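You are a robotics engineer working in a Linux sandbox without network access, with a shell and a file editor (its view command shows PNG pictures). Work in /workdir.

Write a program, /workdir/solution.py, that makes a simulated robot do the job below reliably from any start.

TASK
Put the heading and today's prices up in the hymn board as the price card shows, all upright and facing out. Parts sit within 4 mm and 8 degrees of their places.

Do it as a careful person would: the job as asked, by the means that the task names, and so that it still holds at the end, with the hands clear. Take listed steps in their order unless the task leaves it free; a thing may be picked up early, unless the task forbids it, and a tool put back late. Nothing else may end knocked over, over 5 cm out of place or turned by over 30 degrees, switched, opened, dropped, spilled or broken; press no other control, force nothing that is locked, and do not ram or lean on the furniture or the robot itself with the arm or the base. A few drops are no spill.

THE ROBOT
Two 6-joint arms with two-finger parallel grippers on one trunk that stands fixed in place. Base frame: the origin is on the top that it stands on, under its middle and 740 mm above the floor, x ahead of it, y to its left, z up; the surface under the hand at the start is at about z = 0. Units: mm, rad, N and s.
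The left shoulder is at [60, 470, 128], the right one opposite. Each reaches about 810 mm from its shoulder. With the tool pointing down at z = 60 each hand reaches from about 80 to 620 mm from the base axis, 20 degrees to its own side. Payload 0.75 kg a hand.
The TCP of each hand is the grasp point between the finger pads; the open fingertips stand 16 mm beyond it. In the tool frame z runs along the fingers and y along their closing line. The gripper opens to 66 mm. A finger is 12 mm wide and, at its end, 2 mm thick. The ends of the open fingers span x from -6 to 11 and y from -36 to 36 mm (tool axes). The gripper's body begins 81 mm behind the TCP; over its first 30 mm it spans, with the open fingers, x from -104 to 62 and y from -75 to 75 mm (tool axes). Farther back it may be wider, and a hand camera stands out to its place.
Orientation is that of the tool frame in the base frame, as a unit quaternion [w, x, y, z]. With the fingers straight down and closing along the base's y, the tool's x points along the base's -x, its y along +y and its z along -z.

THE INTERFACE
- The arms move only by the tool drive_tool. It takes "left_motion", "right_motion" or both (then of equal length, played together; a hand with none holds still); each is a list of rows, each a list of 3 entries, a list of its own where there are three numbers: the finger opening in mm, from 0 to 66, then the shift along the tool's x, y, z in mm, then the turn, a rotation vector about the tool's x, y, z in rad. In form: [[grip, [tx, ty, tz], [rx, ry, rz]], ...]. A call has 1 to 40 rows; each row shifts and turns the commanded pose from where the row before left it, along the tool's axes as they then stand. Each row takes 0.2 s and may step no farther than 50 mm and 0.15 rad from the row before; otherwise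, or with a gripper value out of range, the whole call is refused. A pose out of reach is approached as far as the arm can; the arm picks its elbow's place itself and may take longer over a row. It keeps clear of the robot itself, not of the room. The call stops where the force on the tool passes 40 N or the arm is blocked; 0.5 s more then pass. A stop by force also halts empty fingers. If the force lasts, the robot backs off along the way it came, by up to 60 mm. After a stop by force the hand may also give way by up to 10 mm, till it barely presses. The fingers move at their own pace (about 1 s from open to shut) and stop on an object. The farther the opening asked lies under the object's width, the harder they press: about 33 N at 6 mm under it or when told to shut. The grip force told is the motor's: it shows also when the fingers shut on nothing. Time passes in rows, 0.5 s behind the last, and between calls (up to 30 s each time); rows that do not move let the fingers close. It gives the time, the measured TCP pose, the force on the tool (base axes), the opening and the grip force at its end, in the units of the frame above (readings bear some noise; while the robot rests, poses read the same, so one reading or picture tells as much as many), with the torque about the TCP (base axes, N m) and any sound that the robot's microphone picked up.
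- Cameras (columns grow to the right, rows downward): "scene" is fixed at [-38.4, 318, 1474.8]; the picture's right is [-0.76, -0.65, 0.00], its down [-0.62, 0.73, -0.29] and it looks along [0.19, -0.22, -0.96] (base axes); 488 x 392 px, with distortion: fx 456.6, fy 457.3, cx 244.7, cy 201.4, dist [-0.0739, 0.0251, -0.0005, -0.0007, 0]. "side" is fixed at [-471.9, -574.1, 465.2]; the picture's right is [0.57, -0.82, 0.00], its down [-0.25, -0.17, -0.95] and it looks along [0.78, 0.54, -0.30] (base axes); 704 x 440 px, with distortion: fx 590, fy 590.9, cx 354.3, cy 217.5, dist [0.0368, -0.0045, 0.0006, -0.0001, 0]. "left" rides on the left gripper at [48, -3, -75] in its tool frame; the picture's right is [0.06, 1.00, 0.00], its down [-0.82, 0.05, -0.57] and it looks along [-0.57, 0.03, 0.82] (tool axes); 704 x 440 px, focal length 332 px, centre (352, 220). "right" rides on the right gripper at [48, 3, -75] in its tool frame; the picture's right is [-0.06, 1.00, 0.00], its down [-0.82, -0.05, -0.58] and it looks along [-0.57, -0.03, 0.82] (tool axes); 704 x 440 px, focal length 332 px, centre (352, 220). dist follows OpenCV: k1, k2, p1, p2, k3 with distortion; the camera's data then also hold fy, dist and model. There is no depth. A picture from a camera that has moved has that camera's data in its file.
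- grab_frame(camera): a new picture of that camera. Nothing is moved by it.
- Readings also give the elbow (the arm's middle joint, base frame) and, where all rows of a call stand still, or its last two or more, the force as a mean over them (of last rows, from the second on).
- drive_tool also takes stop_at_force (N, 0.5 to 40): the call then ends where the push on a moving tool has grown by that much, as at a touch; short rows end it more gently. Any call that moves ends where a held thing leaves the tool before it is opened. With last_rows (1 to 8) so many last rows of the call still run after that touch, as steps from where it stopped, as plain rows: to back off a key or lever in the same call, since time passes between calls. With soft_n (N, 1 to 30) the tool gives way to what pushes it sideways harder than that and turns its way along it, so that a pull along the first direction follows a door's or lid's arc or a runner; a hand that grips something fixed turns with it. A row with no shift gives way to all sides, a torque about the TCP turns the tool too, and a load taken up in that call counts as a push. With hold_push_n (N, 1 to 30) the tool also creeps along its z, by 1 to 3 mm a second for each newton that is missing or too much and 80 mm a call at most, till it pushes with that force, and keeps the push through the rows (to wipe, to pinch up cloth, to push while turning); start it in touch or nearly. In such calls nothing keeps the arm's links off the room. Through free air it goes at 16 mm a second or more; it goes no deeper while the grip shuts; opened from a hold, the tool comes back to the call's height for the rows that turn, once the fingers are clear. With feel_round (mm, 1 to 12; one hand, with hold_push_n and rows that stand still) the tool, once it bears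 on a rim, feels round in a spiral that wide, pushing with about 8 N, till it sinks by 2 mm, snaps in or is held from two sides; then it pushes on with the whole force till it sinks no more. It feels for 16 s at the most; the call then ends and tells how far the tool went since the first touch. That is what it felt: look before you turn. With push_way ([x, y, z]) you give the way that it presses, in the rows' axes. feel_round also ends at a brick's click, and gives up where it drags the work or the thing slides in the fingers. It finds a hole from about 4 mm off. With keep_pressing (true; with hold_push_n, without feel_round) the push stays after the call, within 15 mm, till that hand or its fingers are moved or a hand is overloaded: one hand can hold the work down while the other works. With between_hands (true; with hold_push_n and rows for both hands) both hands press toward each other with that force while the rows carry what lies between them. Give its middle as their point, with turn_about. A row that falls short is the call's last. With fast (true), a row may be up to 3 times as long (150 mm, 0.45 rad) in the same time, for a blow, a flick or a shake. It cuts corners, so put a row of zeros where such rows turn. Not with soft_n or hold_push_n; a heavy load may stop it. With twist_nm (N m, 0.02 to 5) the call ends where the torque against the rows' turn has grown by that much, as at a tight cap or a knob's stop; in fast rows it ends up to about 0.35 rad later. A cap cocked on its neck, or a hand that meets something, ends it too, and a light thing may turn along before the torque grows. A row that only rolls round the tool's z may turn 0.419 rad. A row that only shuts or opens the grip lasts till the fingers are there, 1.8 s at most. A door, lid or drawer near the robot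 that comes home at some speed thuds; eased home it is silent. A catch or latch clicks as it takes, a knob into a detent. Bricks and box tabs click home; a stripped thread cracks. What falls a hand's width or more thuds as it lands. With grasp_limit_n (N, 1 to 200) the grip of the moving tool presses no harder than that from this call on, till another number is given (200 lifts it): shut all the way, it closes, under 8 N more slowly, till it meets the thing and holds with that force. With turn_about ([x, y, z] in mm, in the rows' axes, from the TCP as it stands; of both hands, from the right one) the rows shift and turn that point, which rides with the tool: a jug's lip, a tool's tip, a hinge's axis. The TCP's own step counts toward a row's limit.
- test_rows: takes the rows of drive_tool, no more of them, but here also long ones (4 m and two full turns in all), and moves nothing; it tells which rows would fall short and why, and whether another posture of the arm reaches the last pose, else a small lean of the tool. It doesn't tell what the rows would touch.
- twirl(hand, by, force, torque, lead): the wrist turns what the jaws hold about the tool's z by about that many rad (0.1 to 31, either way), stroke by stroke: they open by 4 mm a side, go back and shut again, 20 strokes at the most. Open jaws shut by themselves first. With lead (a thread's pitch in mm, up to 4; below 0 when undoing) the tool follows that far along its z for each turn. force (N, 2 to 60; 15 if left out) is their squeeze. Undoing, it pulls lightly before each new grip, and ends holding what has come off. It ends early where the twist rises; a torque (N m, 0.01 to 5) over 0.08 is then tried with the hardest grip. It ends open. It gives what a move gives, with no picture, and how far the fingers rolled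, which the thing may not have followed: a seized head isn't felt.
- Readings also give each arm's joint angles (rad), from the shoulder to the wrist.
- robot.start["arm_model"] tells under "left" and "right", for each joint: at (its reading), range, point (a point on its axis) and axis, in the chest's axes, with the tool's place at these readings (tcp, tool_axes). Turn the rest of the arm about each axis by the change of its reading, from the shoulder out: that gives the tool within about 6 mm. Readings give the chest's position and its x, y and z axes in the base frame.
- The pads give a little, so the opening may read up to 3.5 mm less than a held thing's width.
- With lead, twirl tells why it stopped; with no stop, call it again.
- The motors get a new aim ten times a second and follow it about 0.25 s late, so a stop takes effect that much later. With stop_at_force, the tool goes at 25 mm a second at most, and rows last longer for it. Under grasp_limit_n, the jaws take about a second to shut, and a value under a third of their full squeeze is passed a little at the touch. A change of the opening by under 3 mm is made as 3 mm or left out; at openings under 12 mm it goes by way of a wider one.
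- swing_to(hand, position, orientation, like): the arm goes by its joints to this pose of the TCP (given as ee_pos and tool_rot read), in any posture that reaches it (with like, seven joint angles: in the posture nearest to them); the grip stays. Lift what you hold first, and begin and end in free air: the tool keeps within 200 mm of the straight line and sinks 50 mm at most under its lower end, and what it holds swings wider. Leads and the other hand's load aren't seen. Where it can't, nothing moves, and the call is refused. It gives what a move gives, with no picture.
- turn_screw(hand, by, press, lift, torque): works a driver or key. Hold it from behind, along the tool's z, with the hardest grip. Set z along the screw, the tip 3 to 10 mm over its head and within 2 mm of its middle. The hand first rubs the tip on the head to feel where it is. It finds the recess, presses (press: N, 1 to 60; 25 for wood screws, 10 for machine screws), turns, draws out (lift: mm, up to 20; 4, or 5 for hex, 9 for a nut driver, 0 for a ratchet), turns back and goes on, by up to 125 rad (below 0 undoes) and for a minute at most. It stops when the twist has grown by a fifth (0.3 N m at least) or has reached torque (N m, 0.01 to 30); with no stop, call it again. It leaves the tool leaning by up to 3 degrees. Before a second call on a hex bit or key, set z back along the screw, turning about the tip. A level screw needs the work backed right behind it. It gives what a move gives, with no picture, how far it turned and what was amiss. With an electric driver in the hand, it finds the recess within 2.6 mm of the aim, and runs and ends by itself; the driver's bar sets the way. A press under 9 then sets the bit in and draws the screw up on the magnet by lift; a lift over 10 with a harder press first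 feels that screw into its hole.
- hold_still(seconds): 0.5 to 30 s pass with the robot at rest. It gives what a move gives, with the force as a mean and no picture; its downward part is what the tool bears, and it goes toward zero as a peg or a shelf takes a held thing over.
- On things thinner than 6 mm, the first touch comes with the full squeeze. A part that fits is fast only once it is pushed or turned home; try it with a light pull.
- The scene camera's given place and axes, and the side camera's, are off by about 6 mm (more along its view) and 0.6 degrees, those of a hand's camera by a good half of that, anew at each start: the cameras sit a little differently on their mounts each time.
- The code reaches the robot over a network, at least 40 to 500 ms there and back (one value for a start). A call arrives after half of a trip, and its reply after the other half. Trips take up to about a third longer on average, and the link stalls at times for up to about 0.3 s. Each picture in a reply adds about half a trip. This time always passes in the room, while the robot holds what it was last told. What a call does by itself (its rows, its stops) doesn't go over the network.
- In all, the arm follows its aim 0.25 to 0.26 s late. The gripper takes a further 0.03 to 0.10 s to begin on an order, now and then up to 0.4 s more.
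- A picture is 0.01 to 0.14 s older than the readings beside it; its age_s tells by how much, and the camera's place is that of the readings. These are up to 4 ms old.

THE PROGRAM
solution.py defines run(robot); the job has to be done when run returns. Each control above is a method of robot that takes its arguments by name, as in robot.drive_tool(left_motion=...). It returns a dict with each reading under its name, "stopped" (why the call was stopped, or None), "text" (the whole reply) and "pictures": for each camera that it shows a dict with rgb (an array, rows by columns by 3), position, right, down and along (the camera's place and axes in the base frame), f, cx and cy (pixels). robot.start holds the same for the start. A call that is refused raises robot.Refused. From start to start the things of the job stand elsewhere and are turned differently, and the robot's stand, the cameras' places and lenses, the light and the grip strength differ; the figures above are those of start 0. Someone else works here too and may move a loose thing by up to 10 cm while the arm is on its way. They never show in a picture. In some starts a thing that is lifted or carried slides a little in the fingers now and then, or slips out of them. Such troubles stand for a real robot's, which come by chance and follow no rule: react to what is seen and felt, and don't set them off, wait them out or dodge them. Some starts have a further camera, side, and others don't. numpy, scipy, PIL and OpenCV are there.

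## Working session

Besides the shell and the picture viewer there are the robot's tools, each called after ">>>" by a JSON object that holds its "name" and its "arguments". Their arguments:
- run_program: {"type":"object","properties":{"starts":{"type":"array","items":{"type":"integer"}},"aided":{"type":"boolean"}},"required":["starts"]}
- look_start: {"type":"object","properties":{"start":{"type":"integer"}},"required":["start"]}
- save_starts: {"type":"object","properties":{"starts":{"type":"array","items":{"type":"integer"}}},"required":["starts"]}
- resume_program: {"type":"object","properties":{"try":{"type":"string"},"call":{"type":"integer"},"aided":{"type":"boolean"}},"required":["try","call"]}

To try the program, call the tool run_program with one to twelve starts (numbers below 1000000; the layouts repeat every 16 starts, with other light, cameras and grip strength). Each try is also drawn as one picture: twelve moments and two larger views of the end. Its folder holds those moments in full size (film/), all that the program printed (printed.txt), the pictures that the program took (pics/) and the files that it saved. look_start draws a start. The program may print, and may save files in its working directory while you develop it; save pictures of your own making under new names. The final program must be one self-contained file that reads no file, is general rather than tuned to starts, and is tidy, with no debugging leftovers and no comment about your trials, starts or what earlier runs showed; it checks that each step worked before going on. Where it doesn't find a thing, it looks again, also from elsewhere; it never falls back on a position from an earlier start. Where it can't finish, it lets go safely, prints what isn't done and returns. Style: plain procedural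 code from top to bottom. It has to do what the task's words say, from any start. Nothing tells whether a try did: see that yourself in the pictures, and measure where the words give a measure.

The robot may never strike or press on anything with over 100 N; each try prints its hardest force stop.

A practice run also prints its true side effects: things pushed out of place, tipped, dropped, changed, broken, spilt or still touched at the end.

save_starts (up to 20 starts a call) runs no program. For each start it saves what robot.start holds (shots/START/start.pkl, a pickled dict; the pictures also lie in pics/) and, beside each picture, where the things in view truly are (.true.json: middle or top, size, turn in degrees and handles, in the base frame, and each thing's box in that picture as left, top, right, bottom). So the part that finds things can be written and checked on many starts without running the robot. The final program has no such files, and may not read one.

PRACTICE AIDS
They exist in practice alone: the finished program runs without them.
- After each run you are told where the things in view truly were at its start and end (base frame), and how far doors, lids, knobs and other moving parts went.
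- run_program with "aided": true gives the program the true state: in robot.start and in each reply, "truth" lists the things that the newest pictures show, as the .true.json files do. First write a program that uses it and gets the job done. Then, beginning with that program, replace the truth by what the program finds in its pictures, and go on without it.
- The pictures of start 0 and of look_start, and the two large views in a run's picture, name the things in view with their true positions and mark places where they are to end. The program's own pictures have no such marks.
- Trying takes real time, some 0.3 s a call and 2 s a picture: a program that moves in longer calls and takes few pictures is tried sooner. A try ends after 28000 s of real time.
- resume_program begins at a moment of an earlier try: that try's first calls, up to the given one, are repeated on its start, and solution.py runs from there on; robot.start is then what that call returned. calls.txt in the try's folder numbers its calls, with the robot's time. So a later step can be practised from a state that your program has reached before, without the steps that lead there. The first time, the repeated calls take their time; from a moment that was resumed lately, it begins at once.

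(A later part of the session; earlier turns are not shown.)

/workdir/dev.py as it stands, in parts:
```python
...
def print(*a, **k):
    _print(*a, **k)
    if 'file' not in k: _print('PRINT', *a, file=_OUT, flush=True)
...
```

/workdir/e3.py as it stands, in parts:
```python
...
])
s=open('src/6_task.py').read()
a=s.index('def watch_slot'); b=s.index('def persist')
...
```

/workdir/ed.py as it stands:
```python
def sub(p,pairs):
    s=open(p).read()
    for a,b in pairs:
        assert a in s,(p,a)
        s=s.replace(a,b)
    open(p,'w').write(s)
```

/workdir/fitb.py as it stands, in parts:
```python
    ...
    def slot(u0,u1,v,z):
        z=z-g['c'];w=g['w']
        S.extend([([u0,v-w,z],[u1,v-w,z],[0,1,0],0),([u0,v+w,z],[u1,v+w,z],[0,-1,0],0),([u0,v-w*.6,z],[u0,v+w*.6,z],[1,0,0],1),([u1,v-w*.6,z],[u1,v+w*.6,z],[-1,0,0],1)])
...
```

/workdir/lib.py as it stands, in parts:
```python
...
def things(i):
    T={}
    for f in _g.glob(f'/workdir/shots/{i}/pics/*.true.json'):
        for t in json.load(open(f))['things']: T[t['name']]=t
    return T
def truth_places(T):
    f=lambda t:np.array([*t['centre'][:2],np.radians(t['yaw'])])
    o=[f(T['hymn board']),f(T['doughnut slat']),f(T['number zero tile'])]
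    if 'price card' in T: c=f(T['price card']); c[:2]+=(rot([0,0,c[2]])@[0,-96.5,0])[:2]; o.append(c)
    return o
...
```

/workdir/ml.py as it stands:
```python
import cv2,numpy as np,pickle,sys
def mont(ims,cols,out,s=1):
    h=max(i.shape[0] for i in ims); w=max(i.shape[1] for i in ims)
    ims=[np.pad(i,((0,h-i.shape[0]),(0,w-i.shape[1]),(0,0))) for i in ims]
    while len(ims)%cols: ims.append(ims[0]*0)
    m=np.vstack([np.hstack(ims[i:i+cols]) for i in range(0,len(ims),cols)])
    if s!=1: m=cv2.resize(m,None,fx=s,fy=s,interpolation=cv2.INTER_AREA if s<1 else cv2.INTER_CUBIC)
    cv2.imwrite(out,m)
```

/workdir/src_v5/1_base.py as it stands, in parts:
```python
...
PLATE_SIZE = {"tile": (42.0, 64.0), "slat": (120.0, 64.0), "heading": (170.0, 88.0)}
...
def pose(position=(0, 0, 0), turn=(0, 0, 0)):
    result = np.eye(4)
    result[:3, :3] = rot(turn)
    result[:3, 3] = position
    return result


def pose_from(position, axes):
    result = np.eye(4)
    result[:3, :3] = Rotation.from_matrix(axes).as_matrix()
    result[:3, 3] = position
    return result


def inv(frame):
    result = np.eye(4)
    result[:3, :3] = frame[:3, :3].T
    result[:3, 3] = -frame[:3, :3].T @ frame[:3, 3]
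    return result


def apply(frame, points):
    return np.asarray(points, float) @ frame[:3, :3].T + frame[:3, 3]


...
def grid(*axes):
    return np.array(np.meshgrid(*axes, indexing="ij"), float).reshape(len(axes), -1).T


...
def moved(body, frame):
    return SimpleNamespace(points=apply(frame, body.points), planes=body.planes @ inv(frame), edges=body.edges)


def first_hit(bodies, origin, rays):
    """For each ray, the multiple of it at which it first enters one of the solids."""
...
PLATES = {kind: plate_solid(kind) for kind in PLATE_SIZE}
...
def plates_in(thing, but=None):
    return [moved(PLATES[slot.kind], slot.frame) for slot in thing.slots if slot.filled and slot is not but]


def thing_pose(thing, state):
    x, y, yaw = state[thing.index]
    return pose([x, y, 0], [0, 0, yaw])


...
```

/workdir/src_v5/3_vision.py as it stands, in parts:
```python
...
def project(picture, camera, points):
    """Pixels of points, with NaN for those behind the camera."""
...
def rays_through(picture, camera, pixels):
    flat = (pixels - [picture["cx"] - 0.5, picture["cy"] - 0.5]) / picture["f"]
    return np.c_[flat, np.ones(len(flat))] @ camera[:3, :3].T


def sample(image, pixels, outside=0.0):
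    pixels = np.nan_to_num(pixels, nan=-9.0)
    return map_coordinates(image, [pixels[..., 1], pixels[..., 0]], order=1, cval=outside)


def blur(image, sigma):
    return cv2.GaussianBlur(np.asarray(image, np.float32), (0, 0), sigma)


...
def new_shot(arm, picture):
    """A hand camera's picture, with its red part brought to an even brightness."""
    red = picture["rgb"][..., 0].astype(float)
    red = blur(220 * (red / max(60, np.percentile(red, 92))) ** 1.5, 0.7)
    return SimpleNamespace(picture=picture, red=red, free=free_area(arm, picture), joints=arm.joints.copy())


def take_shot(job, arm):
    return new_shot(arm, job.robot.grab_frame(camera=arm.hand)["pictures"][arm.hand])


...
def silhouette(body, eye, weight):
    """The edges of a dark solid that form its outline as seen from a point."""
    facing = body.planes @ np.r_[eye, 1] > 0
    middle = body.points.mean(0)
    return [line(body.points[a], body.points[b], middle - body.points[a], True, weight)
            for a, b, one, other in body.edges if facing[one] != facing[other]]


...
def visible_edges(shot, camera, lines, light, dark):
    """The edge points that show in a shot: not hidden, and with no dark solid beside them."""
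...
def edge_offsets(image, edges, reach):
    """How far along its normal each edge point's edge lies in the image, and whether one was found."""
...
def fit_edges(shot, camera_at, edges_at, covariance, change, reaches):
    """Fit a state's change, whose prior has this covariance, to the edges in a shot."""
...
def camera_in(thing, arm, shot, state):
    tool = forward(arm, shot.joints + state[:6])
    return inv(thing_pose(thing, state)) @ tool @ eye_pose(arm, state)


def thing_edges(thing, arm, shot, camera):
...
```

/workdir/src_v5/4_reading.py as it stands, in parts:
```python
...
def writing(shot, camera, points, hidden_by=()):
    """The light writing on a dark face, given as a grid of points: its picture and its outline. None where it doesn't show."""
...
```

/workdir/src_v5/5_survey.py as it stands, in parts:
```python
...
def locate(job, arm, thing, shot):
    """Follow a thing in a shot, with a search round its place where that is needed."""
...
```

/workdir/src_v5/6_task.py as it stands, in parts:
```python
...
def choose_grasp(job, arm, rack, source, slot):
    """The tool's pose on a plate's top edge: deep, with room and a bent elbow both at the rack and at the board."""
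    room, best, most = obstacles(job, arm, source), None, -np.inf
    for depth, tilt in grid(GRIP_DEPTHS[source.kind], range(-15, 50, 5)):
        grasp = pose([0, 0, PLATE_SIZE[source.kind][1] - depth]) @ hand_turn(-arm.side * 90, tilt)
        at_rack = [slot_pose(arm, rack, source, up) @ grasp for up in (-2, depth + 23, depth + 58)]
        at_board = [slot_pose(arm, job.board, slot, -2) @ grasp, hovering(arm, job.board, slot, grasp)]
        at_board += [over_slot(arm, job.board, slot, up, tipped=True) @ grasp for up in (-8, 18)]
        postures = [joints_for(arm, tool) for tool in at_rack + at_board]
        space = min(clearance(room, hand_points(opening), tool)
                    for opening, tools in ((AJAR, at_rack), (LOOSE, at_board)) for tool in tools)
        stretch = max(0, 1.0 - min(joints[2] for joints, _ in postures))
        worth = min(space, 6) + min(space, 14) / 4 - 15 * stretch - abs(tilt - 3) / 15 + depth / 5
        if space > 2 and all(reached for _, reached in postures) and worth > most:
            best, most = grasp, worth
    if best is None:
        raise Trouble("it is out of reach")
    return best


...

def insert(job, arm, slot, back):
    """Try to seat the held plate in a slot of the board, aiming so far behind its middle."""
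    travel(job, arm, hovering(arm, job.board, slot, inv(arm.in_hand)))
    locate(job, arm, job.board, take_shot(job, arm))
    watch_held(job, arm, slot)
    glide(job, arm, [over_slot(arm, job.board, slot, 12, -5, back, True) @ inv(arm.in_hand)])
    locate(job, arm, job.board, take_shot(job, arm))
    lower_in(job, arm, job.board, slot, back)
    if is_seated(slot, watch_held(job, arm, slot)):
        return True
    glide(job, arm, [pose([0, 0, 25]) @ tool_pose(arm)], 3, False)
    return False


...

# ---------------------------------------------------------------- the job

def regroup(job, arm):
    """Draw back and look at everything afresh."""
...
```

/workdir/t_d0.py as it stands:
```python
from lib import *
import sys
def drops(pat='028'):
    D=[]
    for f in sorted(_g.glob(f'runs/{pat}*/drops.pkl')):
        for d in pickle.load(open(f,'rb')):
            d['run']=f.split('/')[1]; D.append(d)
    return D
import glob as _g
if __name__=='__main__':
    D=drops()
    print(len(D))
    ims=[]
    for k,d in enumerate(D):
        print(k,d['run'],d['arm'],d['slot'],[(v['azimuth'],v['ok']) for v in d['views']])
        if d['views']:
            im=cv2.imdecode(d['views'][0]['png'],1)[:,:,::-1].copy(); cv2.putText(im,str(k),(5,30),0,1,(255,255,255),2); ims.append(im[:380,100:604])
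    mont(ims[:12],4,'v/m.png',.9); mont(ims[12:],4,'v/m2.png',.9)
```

```bash
cd /workdir && python - <<'E'
from ed import sub
s=open('src/6_task.py').read()
k=s.index('\n\n# ---------------------------------------------------------------- the job')
open('src/6_task.py','w').write(s[:k]); open('src/8_job.py','w').write(s[k:])
sub('src/6_task.py',[
("- abs(tilt - 3) / 15 + depth / 5","- abs(tilt - 3) / 15 - max(0, tilt - 35) / 3 + depth / 5"),
('''def insert(job, arm, slot, back):''','''def follow_board(job, arm):
    """Follow the board with the carrying hand's camera, unless that leans so far back that it looks past it."""
    shot = take_shot(job, arm)
    if thing_edges(job.board, arm, shot, camera_in(job.board, arm, shot, arm.state)).signed.sum() > 50:
        locate(job, arm, job.board, shot)


def insert(job, arm, slot, back):'''),
("    locate(job, arm, job.board, take_shot(job, arm))\n","    follow_board(job, arm)\n"),
])
E
cat > src/7_fallen.py <<'E'


# ---------------------------------------------------------------- finding a plate that has fallen

def surroundings(job, arm, thing):
    """The wooden solids and all others, in a thing's frame."""
    wooden, others = [], list(job.fixed[1:])
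    for each in job.things:
        frame = thing_pose(each, arm.state)
        (others if each is job.card else wooden).extend(moved(body, frame) for body in each.solids)
        others += [moved(body, frame) for body in plates_in(each)]
    return [[moved(body, inv(thing_pose(thing, arm.state))) for body in bodies] for bodies in (wooden, others)]


def plate_votes(shot, camera, points, wooden, others):
    """1 for points behind a plate's colours in a shot, -2 for those before bare wood, and 0 where it doesn't tell."""
    red, green, blue = np.moveaxis(blur(shot.picture["rgb"], 1.0), 2, 0)
    yellow = (green - blue) / (red + green + blue + 60)
    pixels, eye = project(shot.picture, camera, points), camera[:3, 3]
    votes = np.clip(4 - 7 * sample(yellow, pixels) / np.percentile(yellow[shot.free > 0], 70), -2, 1)
    hidden = (first_hit(wooden, eye, points - eye) < 1) | np.isfinite(first_hit(others, eye, points - eye))
    return votes * sample(shot.free, pixels) * ~hidden


def rough_plate(kind, views, spot, wooden, others):
    """The pose at which a plate best fills the space that the views leave for it near a spot."""
    pitch, shape = 4.0, np.array([75, 75, 30])
    corner = np.maximum(spot - pitch * shape / 2, [-np.inf, -np.inf, 1])
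    cells = corner + pitch * grid(*map(np.arange, shape))
    votes = np.clip(sum(plate_votes(shot, camera, cells, wooden, others) for shot, camera in views), -3, 3)
    for body in wooden + others:
        votes[(cells @ body.planes[:, :3].T + body.planes[:, 3]).max(1) < 0] = -3
    width, height = PLATE_SIZE[kind]
    points = grid(np.linspace(3 - width / 2, width / 2 - 3, 7), [0], np.linspace(3, height - 3, 7))
    points = points[(points @ PLATES[kind].planes[:, :3].T + PLATES[kind].planes[:, 3]).max(1) < 0] - [0, 0, height / 2]
    random = np.random.default_rng(0)
    middles = cells[np.argsort(-blur(votes.reshape(shape), 2).ravel())[:3000:10]]
    turns = Rotation.random(len(middles), random).as_matrix()
    for spread in np.geomspace(20, 1, 24):
        noise = random.normal(0, spread, (2, 30, len(middles), 3)) * (np.arange(30) > 0)[:, None, None]
        middles = middles + noise[0]
        turns = Rotation.from_rotvec(noise[1].reshape(-1, 3) / 40).as_matrix().reshape(30, -1, 3, 3) @ turns
        spots = (turns @ points.T + (middles - corner)[..., None]) / pitch
        match = map_coordinates(votes.reshape(shape), np.moveaxis(spots, 2, 0), order=1, cval=-3).mean(2)
        best = match.argmax(0), np.arange(match.shape[1])
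        middles, turns, match = middles[best], turns[best], match[best]
    return pose_from(middles[match.argmax()], turns[match.argmax()]) @ pose([0, 0, -height / 2]), match.max()


def fit_plate(slot, views, plate, wooden, others):
    """Fit the outline and the writing of a slot's plate to the views: its pose, and how many edge points do and don't agree."""
    body = PLATES[slot.kind]
    centre = pose(body.points.mean(0))
    for reaches in ((9, 6), (5, 3), (3, 2), (2,)):
        covariance, good, bad = np.diag([3, 3, 3, 0.1, 0.1, 0.1]) ** 2, 0, 0
        for shot, camera in views:
            def edges_at(seen_from):
                light, dark = ([moved(each, seen_from @ inv(camera)) for each in bodies] for bodies in (wooden, others))
                lines = silhouette(body, seen_from[:3, 3], 0.6) + slot.writing.lines * (max(reaches) < 4)
                return visible_edges(shot, seen_from, lines, light + [body], dark)

            fit = fit_edges(shot, lambda change: centre @ inv(plate @ centre @ pose(change[:3], change[3:])) @ camera,
                            edges_at, covariance, np.zeros(6), reaches)
            plate, covariance = plate @ centre @ pose(fit.change[:3], fit.change[3:]) @ inv(centre), fit.covariance
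            good, bad = good + fit.count, bad + fit.count * (1 - fit.share) / max(fit.share, 0.01)
    return plate, good, bad
E
cat > t_d1.py <<'E'
from lib import *
from t_d0 import drops
import sys
D=drops(sys.argv[2] if len(sys.argv)>2 else '028')
ks=eval(sys.argv[1]); ims=[]
NAMES=['doughnut','six','five','coffee','nine','five','tea','eight','zero','heading']
for k in ks:
    d=D[k]; job=SimpleNamespace(**d['job']); arm=job.arms[d['arm']]; rack=job.things[d['rack']]; slot=job.board.slots[d['slot']]
    views=[]
    for v in d['views']:
        arm.joints=v['joints']; views.append((new_shot(arm,dict(v['picture'],rgb=cv2.imdecode(v['png'],1))),v['camera']))
    t0=time.time(); wooden,others=surroundings(job,arm,rack)
    P,m=rough_plate(slot.kind,views,d['centre'],wooden,others); t1=time.time()
    c=pose([0,0,PLATE_SIZE[slot.kind][1]/2])
    fits=[fit_plate(slot,views,P@c@pose(turn=t)@inv(c),wooden,others) for t in np.pi*np.r_[[np.zeros(3)],np.eye(3)]]
    Q,good,bad=max(fits,key=lambda f:f[1]-f[2])
    R=[t for t in d['truth'] if t['name']==rack.name]
    T=pose([*R[0]['centre'][:2],0],[0,0,np.radians(R[0]['yaw'])]) if R else thing_pose(rack,arm.state)
    e=min((np.linalg.norm(apply(inv(T),t['centre'])-(Q@c)[:3,3]),i) for i,t in enumerate(d['truth'])); t=d['truth'][e[1]]
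    print(k,NAMES[d['slot']],'m %.2f'%m,[(int(f[1]),int(f[2])) for f in fits],t['name'],apply(inv(T),t['centre'])-(Q@c)[:3,3],'tilt',t.get('tilt'),'%.0f'%np.degrees(np.arccos(Q[2,2])),'faceup %.1f'%-Q[2,1],'rough off',(P@c)[:3,3]-(Q@c)[:3,3],'t %.0f %.0f'%(t1-t0,time.time()-t1),flush=True)
    for shot,cam in views[:5]:
        im=shot.picture['rgb'][:,:,::-1].copy(); sf=inv(Q)@cam
        e=visible_edges(shot,sf,silhouette(PLATES[slot.kind],sf[:3,3],1)+slot.writing.lines,[moved(b,inv(Q)) for b in wooden]+[PLATES[slot.kind]],[moved(b,inv(Q)) for b in others])
        if len(e.pixels):
            off,f=edge_offsets(shot.red,e,2)
            for x,o,ok in zip(e.pixels,off,f): cv2.circle(im,tuple(int(v) for v in x*16),14,(0,255,0) if ok and abs(o)<1.5 else (0,0,255),-1,cv2.LINE_AA,4)
        p=np.nan_to_num(project(shot.picture,cam,(Q@c)[:3,3])); im=cv2.getRectSubPix(im,(186,170),(float(p[0]),float(p[1]))); cv2.putText(im,str(k),(3,16),0,.6,(255,255,0),2); ims.append(im)
    ims+= [ims[-1]*0]*(5-len(views))
mont(ims,10,'v/m%d.png'%ks[0])
E
export OMP_NUM_THREADS=1; (python t_d1.py 'list(range(12))' > v/a.txt 2>&1 &  python t_d1.py 'list(range(12,23))' > v/b.txt 2>&1; wait); cat v/a.txt v/b.txt
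```

```text
0 five m 2.95 [(298, 0), (352, 130), (246, 49), (628, 0)] number five tile [ 0.25 -0.72 -0.02] tilt 108 108 faceup 1.0 rough off [ 0.59 -0.2  -0.41] t 4 1
1 eight m 2.94 [(270, 2), (333, 111), (220, 47), (446, 48)] number five tile [-1.02  0.53 -0.66] tilt 107 108 faceup 1.0 rough off [ 1.09 -0.06  0.3 ] t 3 1
2 coffee m 1.59 [(292, 125), (419, 200), (240, 136), (839, 142)] coffee slat [ 0.83  0.12 -0.03] tilt 0 1 faceup 0.0 rough off [1.5  0.97 2.02] t 4 1
3 heading m 1.33 [(1491, 191), (138, 385), (374, 1181), (454, 116)] heading board [ 1.07 -0.18 -0.65] tilt 100 100 faceup 1.0 rough off [13.65 -1.82  1.6 ] t 3 1
4 nine m 2.84 [(290, 8), (223, 149), (223, 71), (290, 89)] number nine tile [ 0.53 -0.01  0.68] tilt 114 114 faceup -0.9 rough off [ 0.99 -0.19 -0.08] t 4 1
5 zero m 2.79 [(221, 90), (173, 43), (173, 139), (221, 6)] number zero tile [ 0.13 -0.65 -0.49] tilt 90 89 faceup -1.0 rough off [ 0.4   0.28 -0.6 ] t 4 1
6 coffee m 2.80 [(453, 308), (396, 44), (396, 394), (453, 0)] coffee slat [-0.75 -0.33  0.47] tilt 90 91 faceup -1.0 rough off [-0.48 -0.5  -0.88] t 3 1
7 heading m 1.80 [(1670, 15), (122, 433), (283, 1364), (586, 2)] heading board [ 1.38 -0.16  0.06] tilt 90 89 faceup 1.0 rough off [-0.59 -0.92  2.72] t 3 1
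8 five m 2.66 [(615, 8), (233, 55), (328, 149), (287, 8)] number five tile [ 0.65 -0.17 -0.46] tilt 112 112 faceup 0.9 rough off [ 0.03  0.35 -0.74] t 4 1
9 eight m 3.00 [(86, 164), (123, 275), (61, 137), (124, 245)] number eight tile [  7.64 -10.12  -9.82] tilt 73 76 faceup -0.8 rough off [-2.28  4.99 -8.71] t 3 1
10 coffee m 1.99 [(395, 172), (450, 190), (362, 236), (895, 9)] coffee slat [ 0.2   0.93 -0.61] tilt 8 8 faceup 0.0 rough off [0.12 0.54 3.62] t 3 1
11 heading m 2.88 [(469, 67), (127, 927), (127, 375), (469, 619)] heading board [-1.42 -1.04  0.64] tilt 90 88 faceup -1.0 rough off [-2.81 -1.59 -2.89] t 3 1
12 five m 0.00 [(0, 0), (35, 106), (0, 0), (20, 90)] price card [-32.24  89.34  48.06] tilt 0 64 faceup 0.2 rough off [0. 0. 0.] t 4 0
13 eight m 0.07 [(8, 101), (0, 0), (10, 88), (0, 0)] number eight tile [ 105.32 -129.06  -31.3 ] tilt 18 154 faceup 0.2 rough off [0. 0. 0.] t 3 0
14 coffee m 2.73 [(510, 6), (444, 407), (444, 60), (510, 349)] coffee slat [ 1.25 -0.27  0.22] tilt 109 109 faceup -0.9 rough off [ 0.72 -0.6   0.09] t 3 1
15 nine m 2.51 [(451, 0), (137, 30), (185, 128), (170, 0)] number nine tile [-0.67  0.25 -0.55] tilt 90 90 faceup 1.0 rough off [-0.64  0.6  -0.63] t 4 1
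16 zero m 2.61 [(464, 40), (177, 55), (243, 144), (224, 4)] number nine tile [ 0.25  0.17 -0.57] tilt 90 89 faceup 1.0 rough off [ 0.89  0.23 -0.03] t 3 1
17 doughnut m 1.45 [(289, 126), (334, 305), (141, 337), (1013, 83)] doughnut slat [ 0.19  0.55 -0.18] tilt 0 0 faceup 0.0 rough off [-8.38 -0.2  11.46] t 3 1
18 tea m 1.93 [(227, 74), (294, 275), (199, 67), (544, 206)] tea slat [ 1.42  1.27 -0.13] tilt 56 51 faceup 0.8 rough off [-1.95  0.05  8.1 ] t 3 1
19 five m 0.06 [(0, 0), (0, 0), (0, 0), (0, 0)] number eight tile [   2.14 -120.72  -30.37] tilt 0 102 faceup 0.0 rough off [0. 0. 0.] t 4 0
20 eight m 2.39 [(186, 2), (154, 86), (153, 28), (186, 54)] number eight tile [-0.8  -0.45  0.43] tilt 90 90 faceup -1.0 rough off [ 0.21 -0.46  1.13] t 3 0
21 coffee m 1.91 [(936, 51), (279, 148), (517, 244), (289, 103)] coffee slat [ 0.25  0.13 -0.01] tilt 0 1 faceup 0.0 rough off [-1.69 -1.14  8.44] t 3 1
22 heading m 1.83 [(1536, 55), (121, 403), (216, 1158), (530, 18)] heading board [0.58 0.11 0.02] tilt 90 91 faceup 1.0 rough off [0.64 0.62 1.2 ] t 3 1
```

```bash
cd /workdir && cat > t_d2.py <<'E'
from lib import *
from t_d0 import drops
import sys
D=drops(sys.argv[2] if len(sys.argv)>2 else '028'); ims=[]
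for k in eval(sys.argv[1]):
    d=D[k]; job=SimpleNamespace(**d['job']); arm=job.arms[d['arm']]; rack=job.things[d['rack']]
    wooden,others=surroundings(job,arm,rack); print(k,[s.filled for s in rack.slots],d['centre'])
    for v in d['views']:
        arm.joints=v['joints']; shot=new_shot(arm,dict(v['picture'],rgb=cv2.imdecode(v['png'],1))); cam=v['camera']
        px=grid(np.arange(0,440,2),np.arange(0,704,2))[:,::-1]
        pts=cam[:3,3]+100*rays_through(shot.picture,cam,px)
        vo=plate_votes(shot,cam,pts,wooden,others).reshape(220,352)
        im=cv2.resize(shot.picture['rgb'][:,:,::-1],(352,220)); ims.append(np.vstack([im,np.uint8(np.dstack([(vo+2)*85]*3))]))
    ims+=[ims[-1]*0]*(5-len(d['views']))
mont(ims,5,'v/m.png')
E
python t_d2.py '[9,12,19]'
```

```text
9 [False, True, False, False, True, True, False, False, True] [-66.49  54.15  25.  ]
12 [True, True, True, False, True, True, True, False, True] [-7.03 58.2  25.  ]
19 [True, True, True, False, True, True, True, False, True] [-0.67 40.16 25.  ]
```

View /workdir/v/m.png

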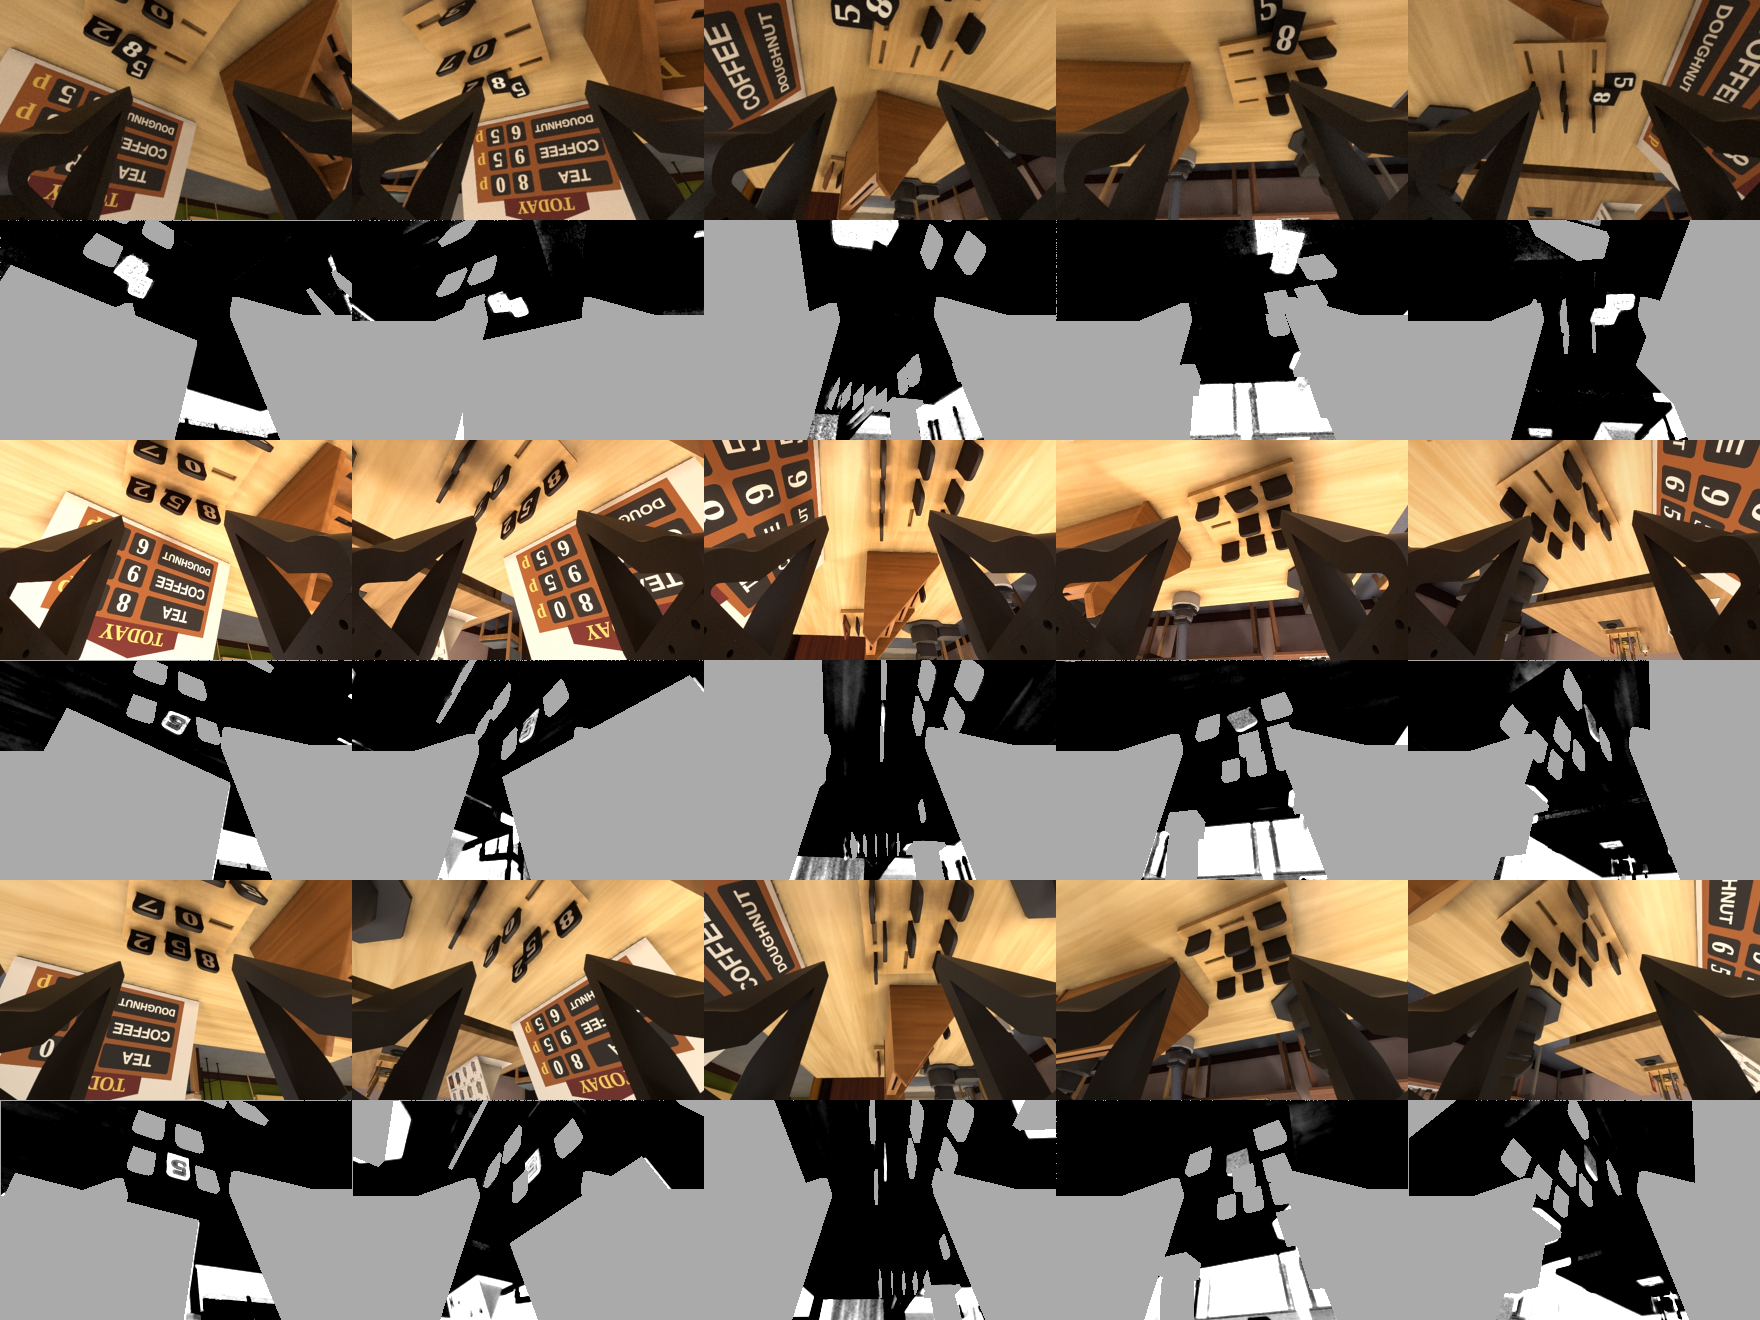

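```bash
cd /workdir && python - <<'E'
from ed import sub
sub('src/7_fallen.py',[("blue + 60)","blue + 150)"),("for shot, camera in views), -3, 3)","for shot, camera in views), 0, 3)"),
('''    for body in wooden + others:
        votes[(cells @ body.planes[:, :3].T + body.planes[:, 3]).max(1) < 0] = -3
''',''),("order=1, cval=-3)","order=1)")])
E
export OMP_NUM_THREADS=1; (python t_d1.py 'list(range(12))' > v/a.txt 2>&1 &  python t_d1.py 'list(range(12,23))' > v/b.txt 2>&1; wait); cat v/a.txt v/b.txt | cut -c1-190
```

```text
0 five m 3.00 [(628, 0), (246, 49), (352, 130), (298, 0)] number five tile [ 0.25 -0.72 -0.02] tilt 108 108 faceup 1.0 rough off [0.6  0.33 0.53] t 4 1
1 eight m 3.00 [(270, 2), (331, 112), (220, 47), (446, 48)] number five tile [-1.02  0.53 -0.66] tilt 107 108 faceup 1.0 rough off [ 1.17 -0.24 -1.41] t 3 1
2 coffee m 2.53 [(292, 125), (451, 308), (274, 165), (839, 142)] coffee slat [ 0.83  0.12 -0.03] tilt 0 1 faceup 0.0 rough off [0.49 0.82 7.53] t 3 1
3 heading m 2.15 [(1492, 191), (95, 384), (211, 1321), (362, 224)] heading board [ 1.07 -0.18 -0.65] tilt 100 100 faceup 1.0 rough off [-13.2    3.19   1.62] t 4 1
4 nine m 2.96 [(290, 89), (223, 71), (223, 149), (290, 8)] number nine tile [ 0.53 -0.01  0.68] tilt 114 114 faceup -0.9 rough off [ 0.98 -0.07  0.18] t 6 1
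5 zero m 2.85 [(221, 90), (173, 43), (173, 139), (221, 6)] number zero tile [ 0.13 -0.65 -0.49] tilt 90 89 faceup -1.0 rough off [ 0.32  0.38 -1.32] t 5 1
6 coffee m 2.93 [(453, 308), (396, 44), (396, 394), (453, 0)] coffee slat [-0.75 -0.33  0.47] tilt 90 91 faceup -1.0 rough off [-0.06 -0.03 -0.63] t 4 1
7 heading m 2.42 [(1670, 15), (121, 436), (321, 1343), (586, 2)] heading board [ 1.38 -0.16  0.06] tilt 90 89 faceup 1.0 rough off [ 0.31 -0.53  1.86] t 4 1
8 five m 2.91 [(287, 8), (328, 149), (233, 55), (615, 8)] number five tile [ 0.65 -0.17 -0.46] tilt 112 112 faceup 0.9 rough off [ 0.16  0.92 -1.59] t 4 1
9 eight m 3.00 [(90, 236), (61, 143), (58, 246), (74, 133)] number eight tile [  1.72 -15.25   0.73] tilt 73 60 faceup -0.6 rough off [-4.1  -3.99  4.16] t 4 1
10 coffee m 2.84 [(395, 172), (450, 190), (362, 236), (895, 9)] coffee slat [ 0.2   0.93 -0.61] tilt 8 8 faceup 0.0 rough off [-0.64  1.08  2.55] t 4 1
11 heading m 2.94 [(469, 619), (120, 377), (120, 929), (469, 67)] heading board [-1.42 -1.04  0.64] tilt 90 88 faceup -1.0 rough off [-2.67 -2.46 -1.92] t 4 1
12 five m 2.40 [(218, 71), (224, 82), (184, 110), (332, 15)] number five tile [ 0.92  0.6  -0.42] tilt 19 19 faceup -0.0 rough off [0.97 0.38 1.37] t 4 1
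13 eight m 2.39 [(220, 64), (225, 85), (183, 113), (292, 33)] number five tile [-0.5   0.42  0.1 ] tilt 18 17 faceup -0.0 rough off [ 0.37 -1.05  1.76] t 3 1
14 coffee m 2.92 [(510, 349), (444, 60), (444, 407), (510, 6)] coffee slat [ 1.25 -0.27  0.22] tilt 109 109 faceup -0.9 rough off [ 0.64  0.61 -0.68] t 3 1
15 nine m 2.79 [(170, 0), (185, 128), (137, 30), (451, 0)] number nine tile [-0.67  0.25 -0.55] tilt 90 90 faceup 1.0 rough off [-0.63  0.56 -1.  ] t 4 1
16 zero m 2.87 [(464, 40), (178, 54), (243, 144), (224, 4)] number nine tile [ 0.25  0.17 -0.57] tilt 90 89 faceup 1.0 rough off [ 0.39  0.05 -1.24] t 4 1
17 doughnut m 2.53 [(1013, 83), (272, 170), (492, 408), (289, 126)] doughnut slat [ 0.19  0.55 -0.18] tilt 0 0 faceup 0.0 rough off [-1.15 -1.35  7.83] t 4 1
18 tea m 2.29 [(233, 70), (294, 275), (200, 87), (546, 215)] tea slat [ 1.4   1.23 -0.23] tilt 56 52 faceup 0.8 rough off [-1.44 -3.22  6.53] t 4 1
19 five m 2.83 [(317, 41), (277, 77), (268, 85), (415, 3)] number five tile [-0.41 -0.1  -0.44] tilt 0 0 faceup 0.0 rough off [ 0.46 -1.14  0.59] t 4 1
20 eight m 2.82 [(188, 43), (198, 41), (239, 11), (164, 70)] number five tile [-0.39  0.1  -0.32] tilt 0 0 faceup 0.0 rough off [-1.41 -0.33 -0.06] t 3 1
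21 coffee m 2.46 [(936, 51), (279, 148), (516, 244), (289, 103)] coffee slat [ 0.25  0.13 -0.01] tilt 0 1 faceup 0.0 rough off [ 0.12 -0.36  8.15] t 5 1
22 heading m 2.39 [(1536, 55), (112, 414), (263, 1240), (530, 18)] heading board [0.58 0.11 0.02] tilt 90 91 faceup 1.0 rough off [0.54 0.26 1.93] t 4 1
```

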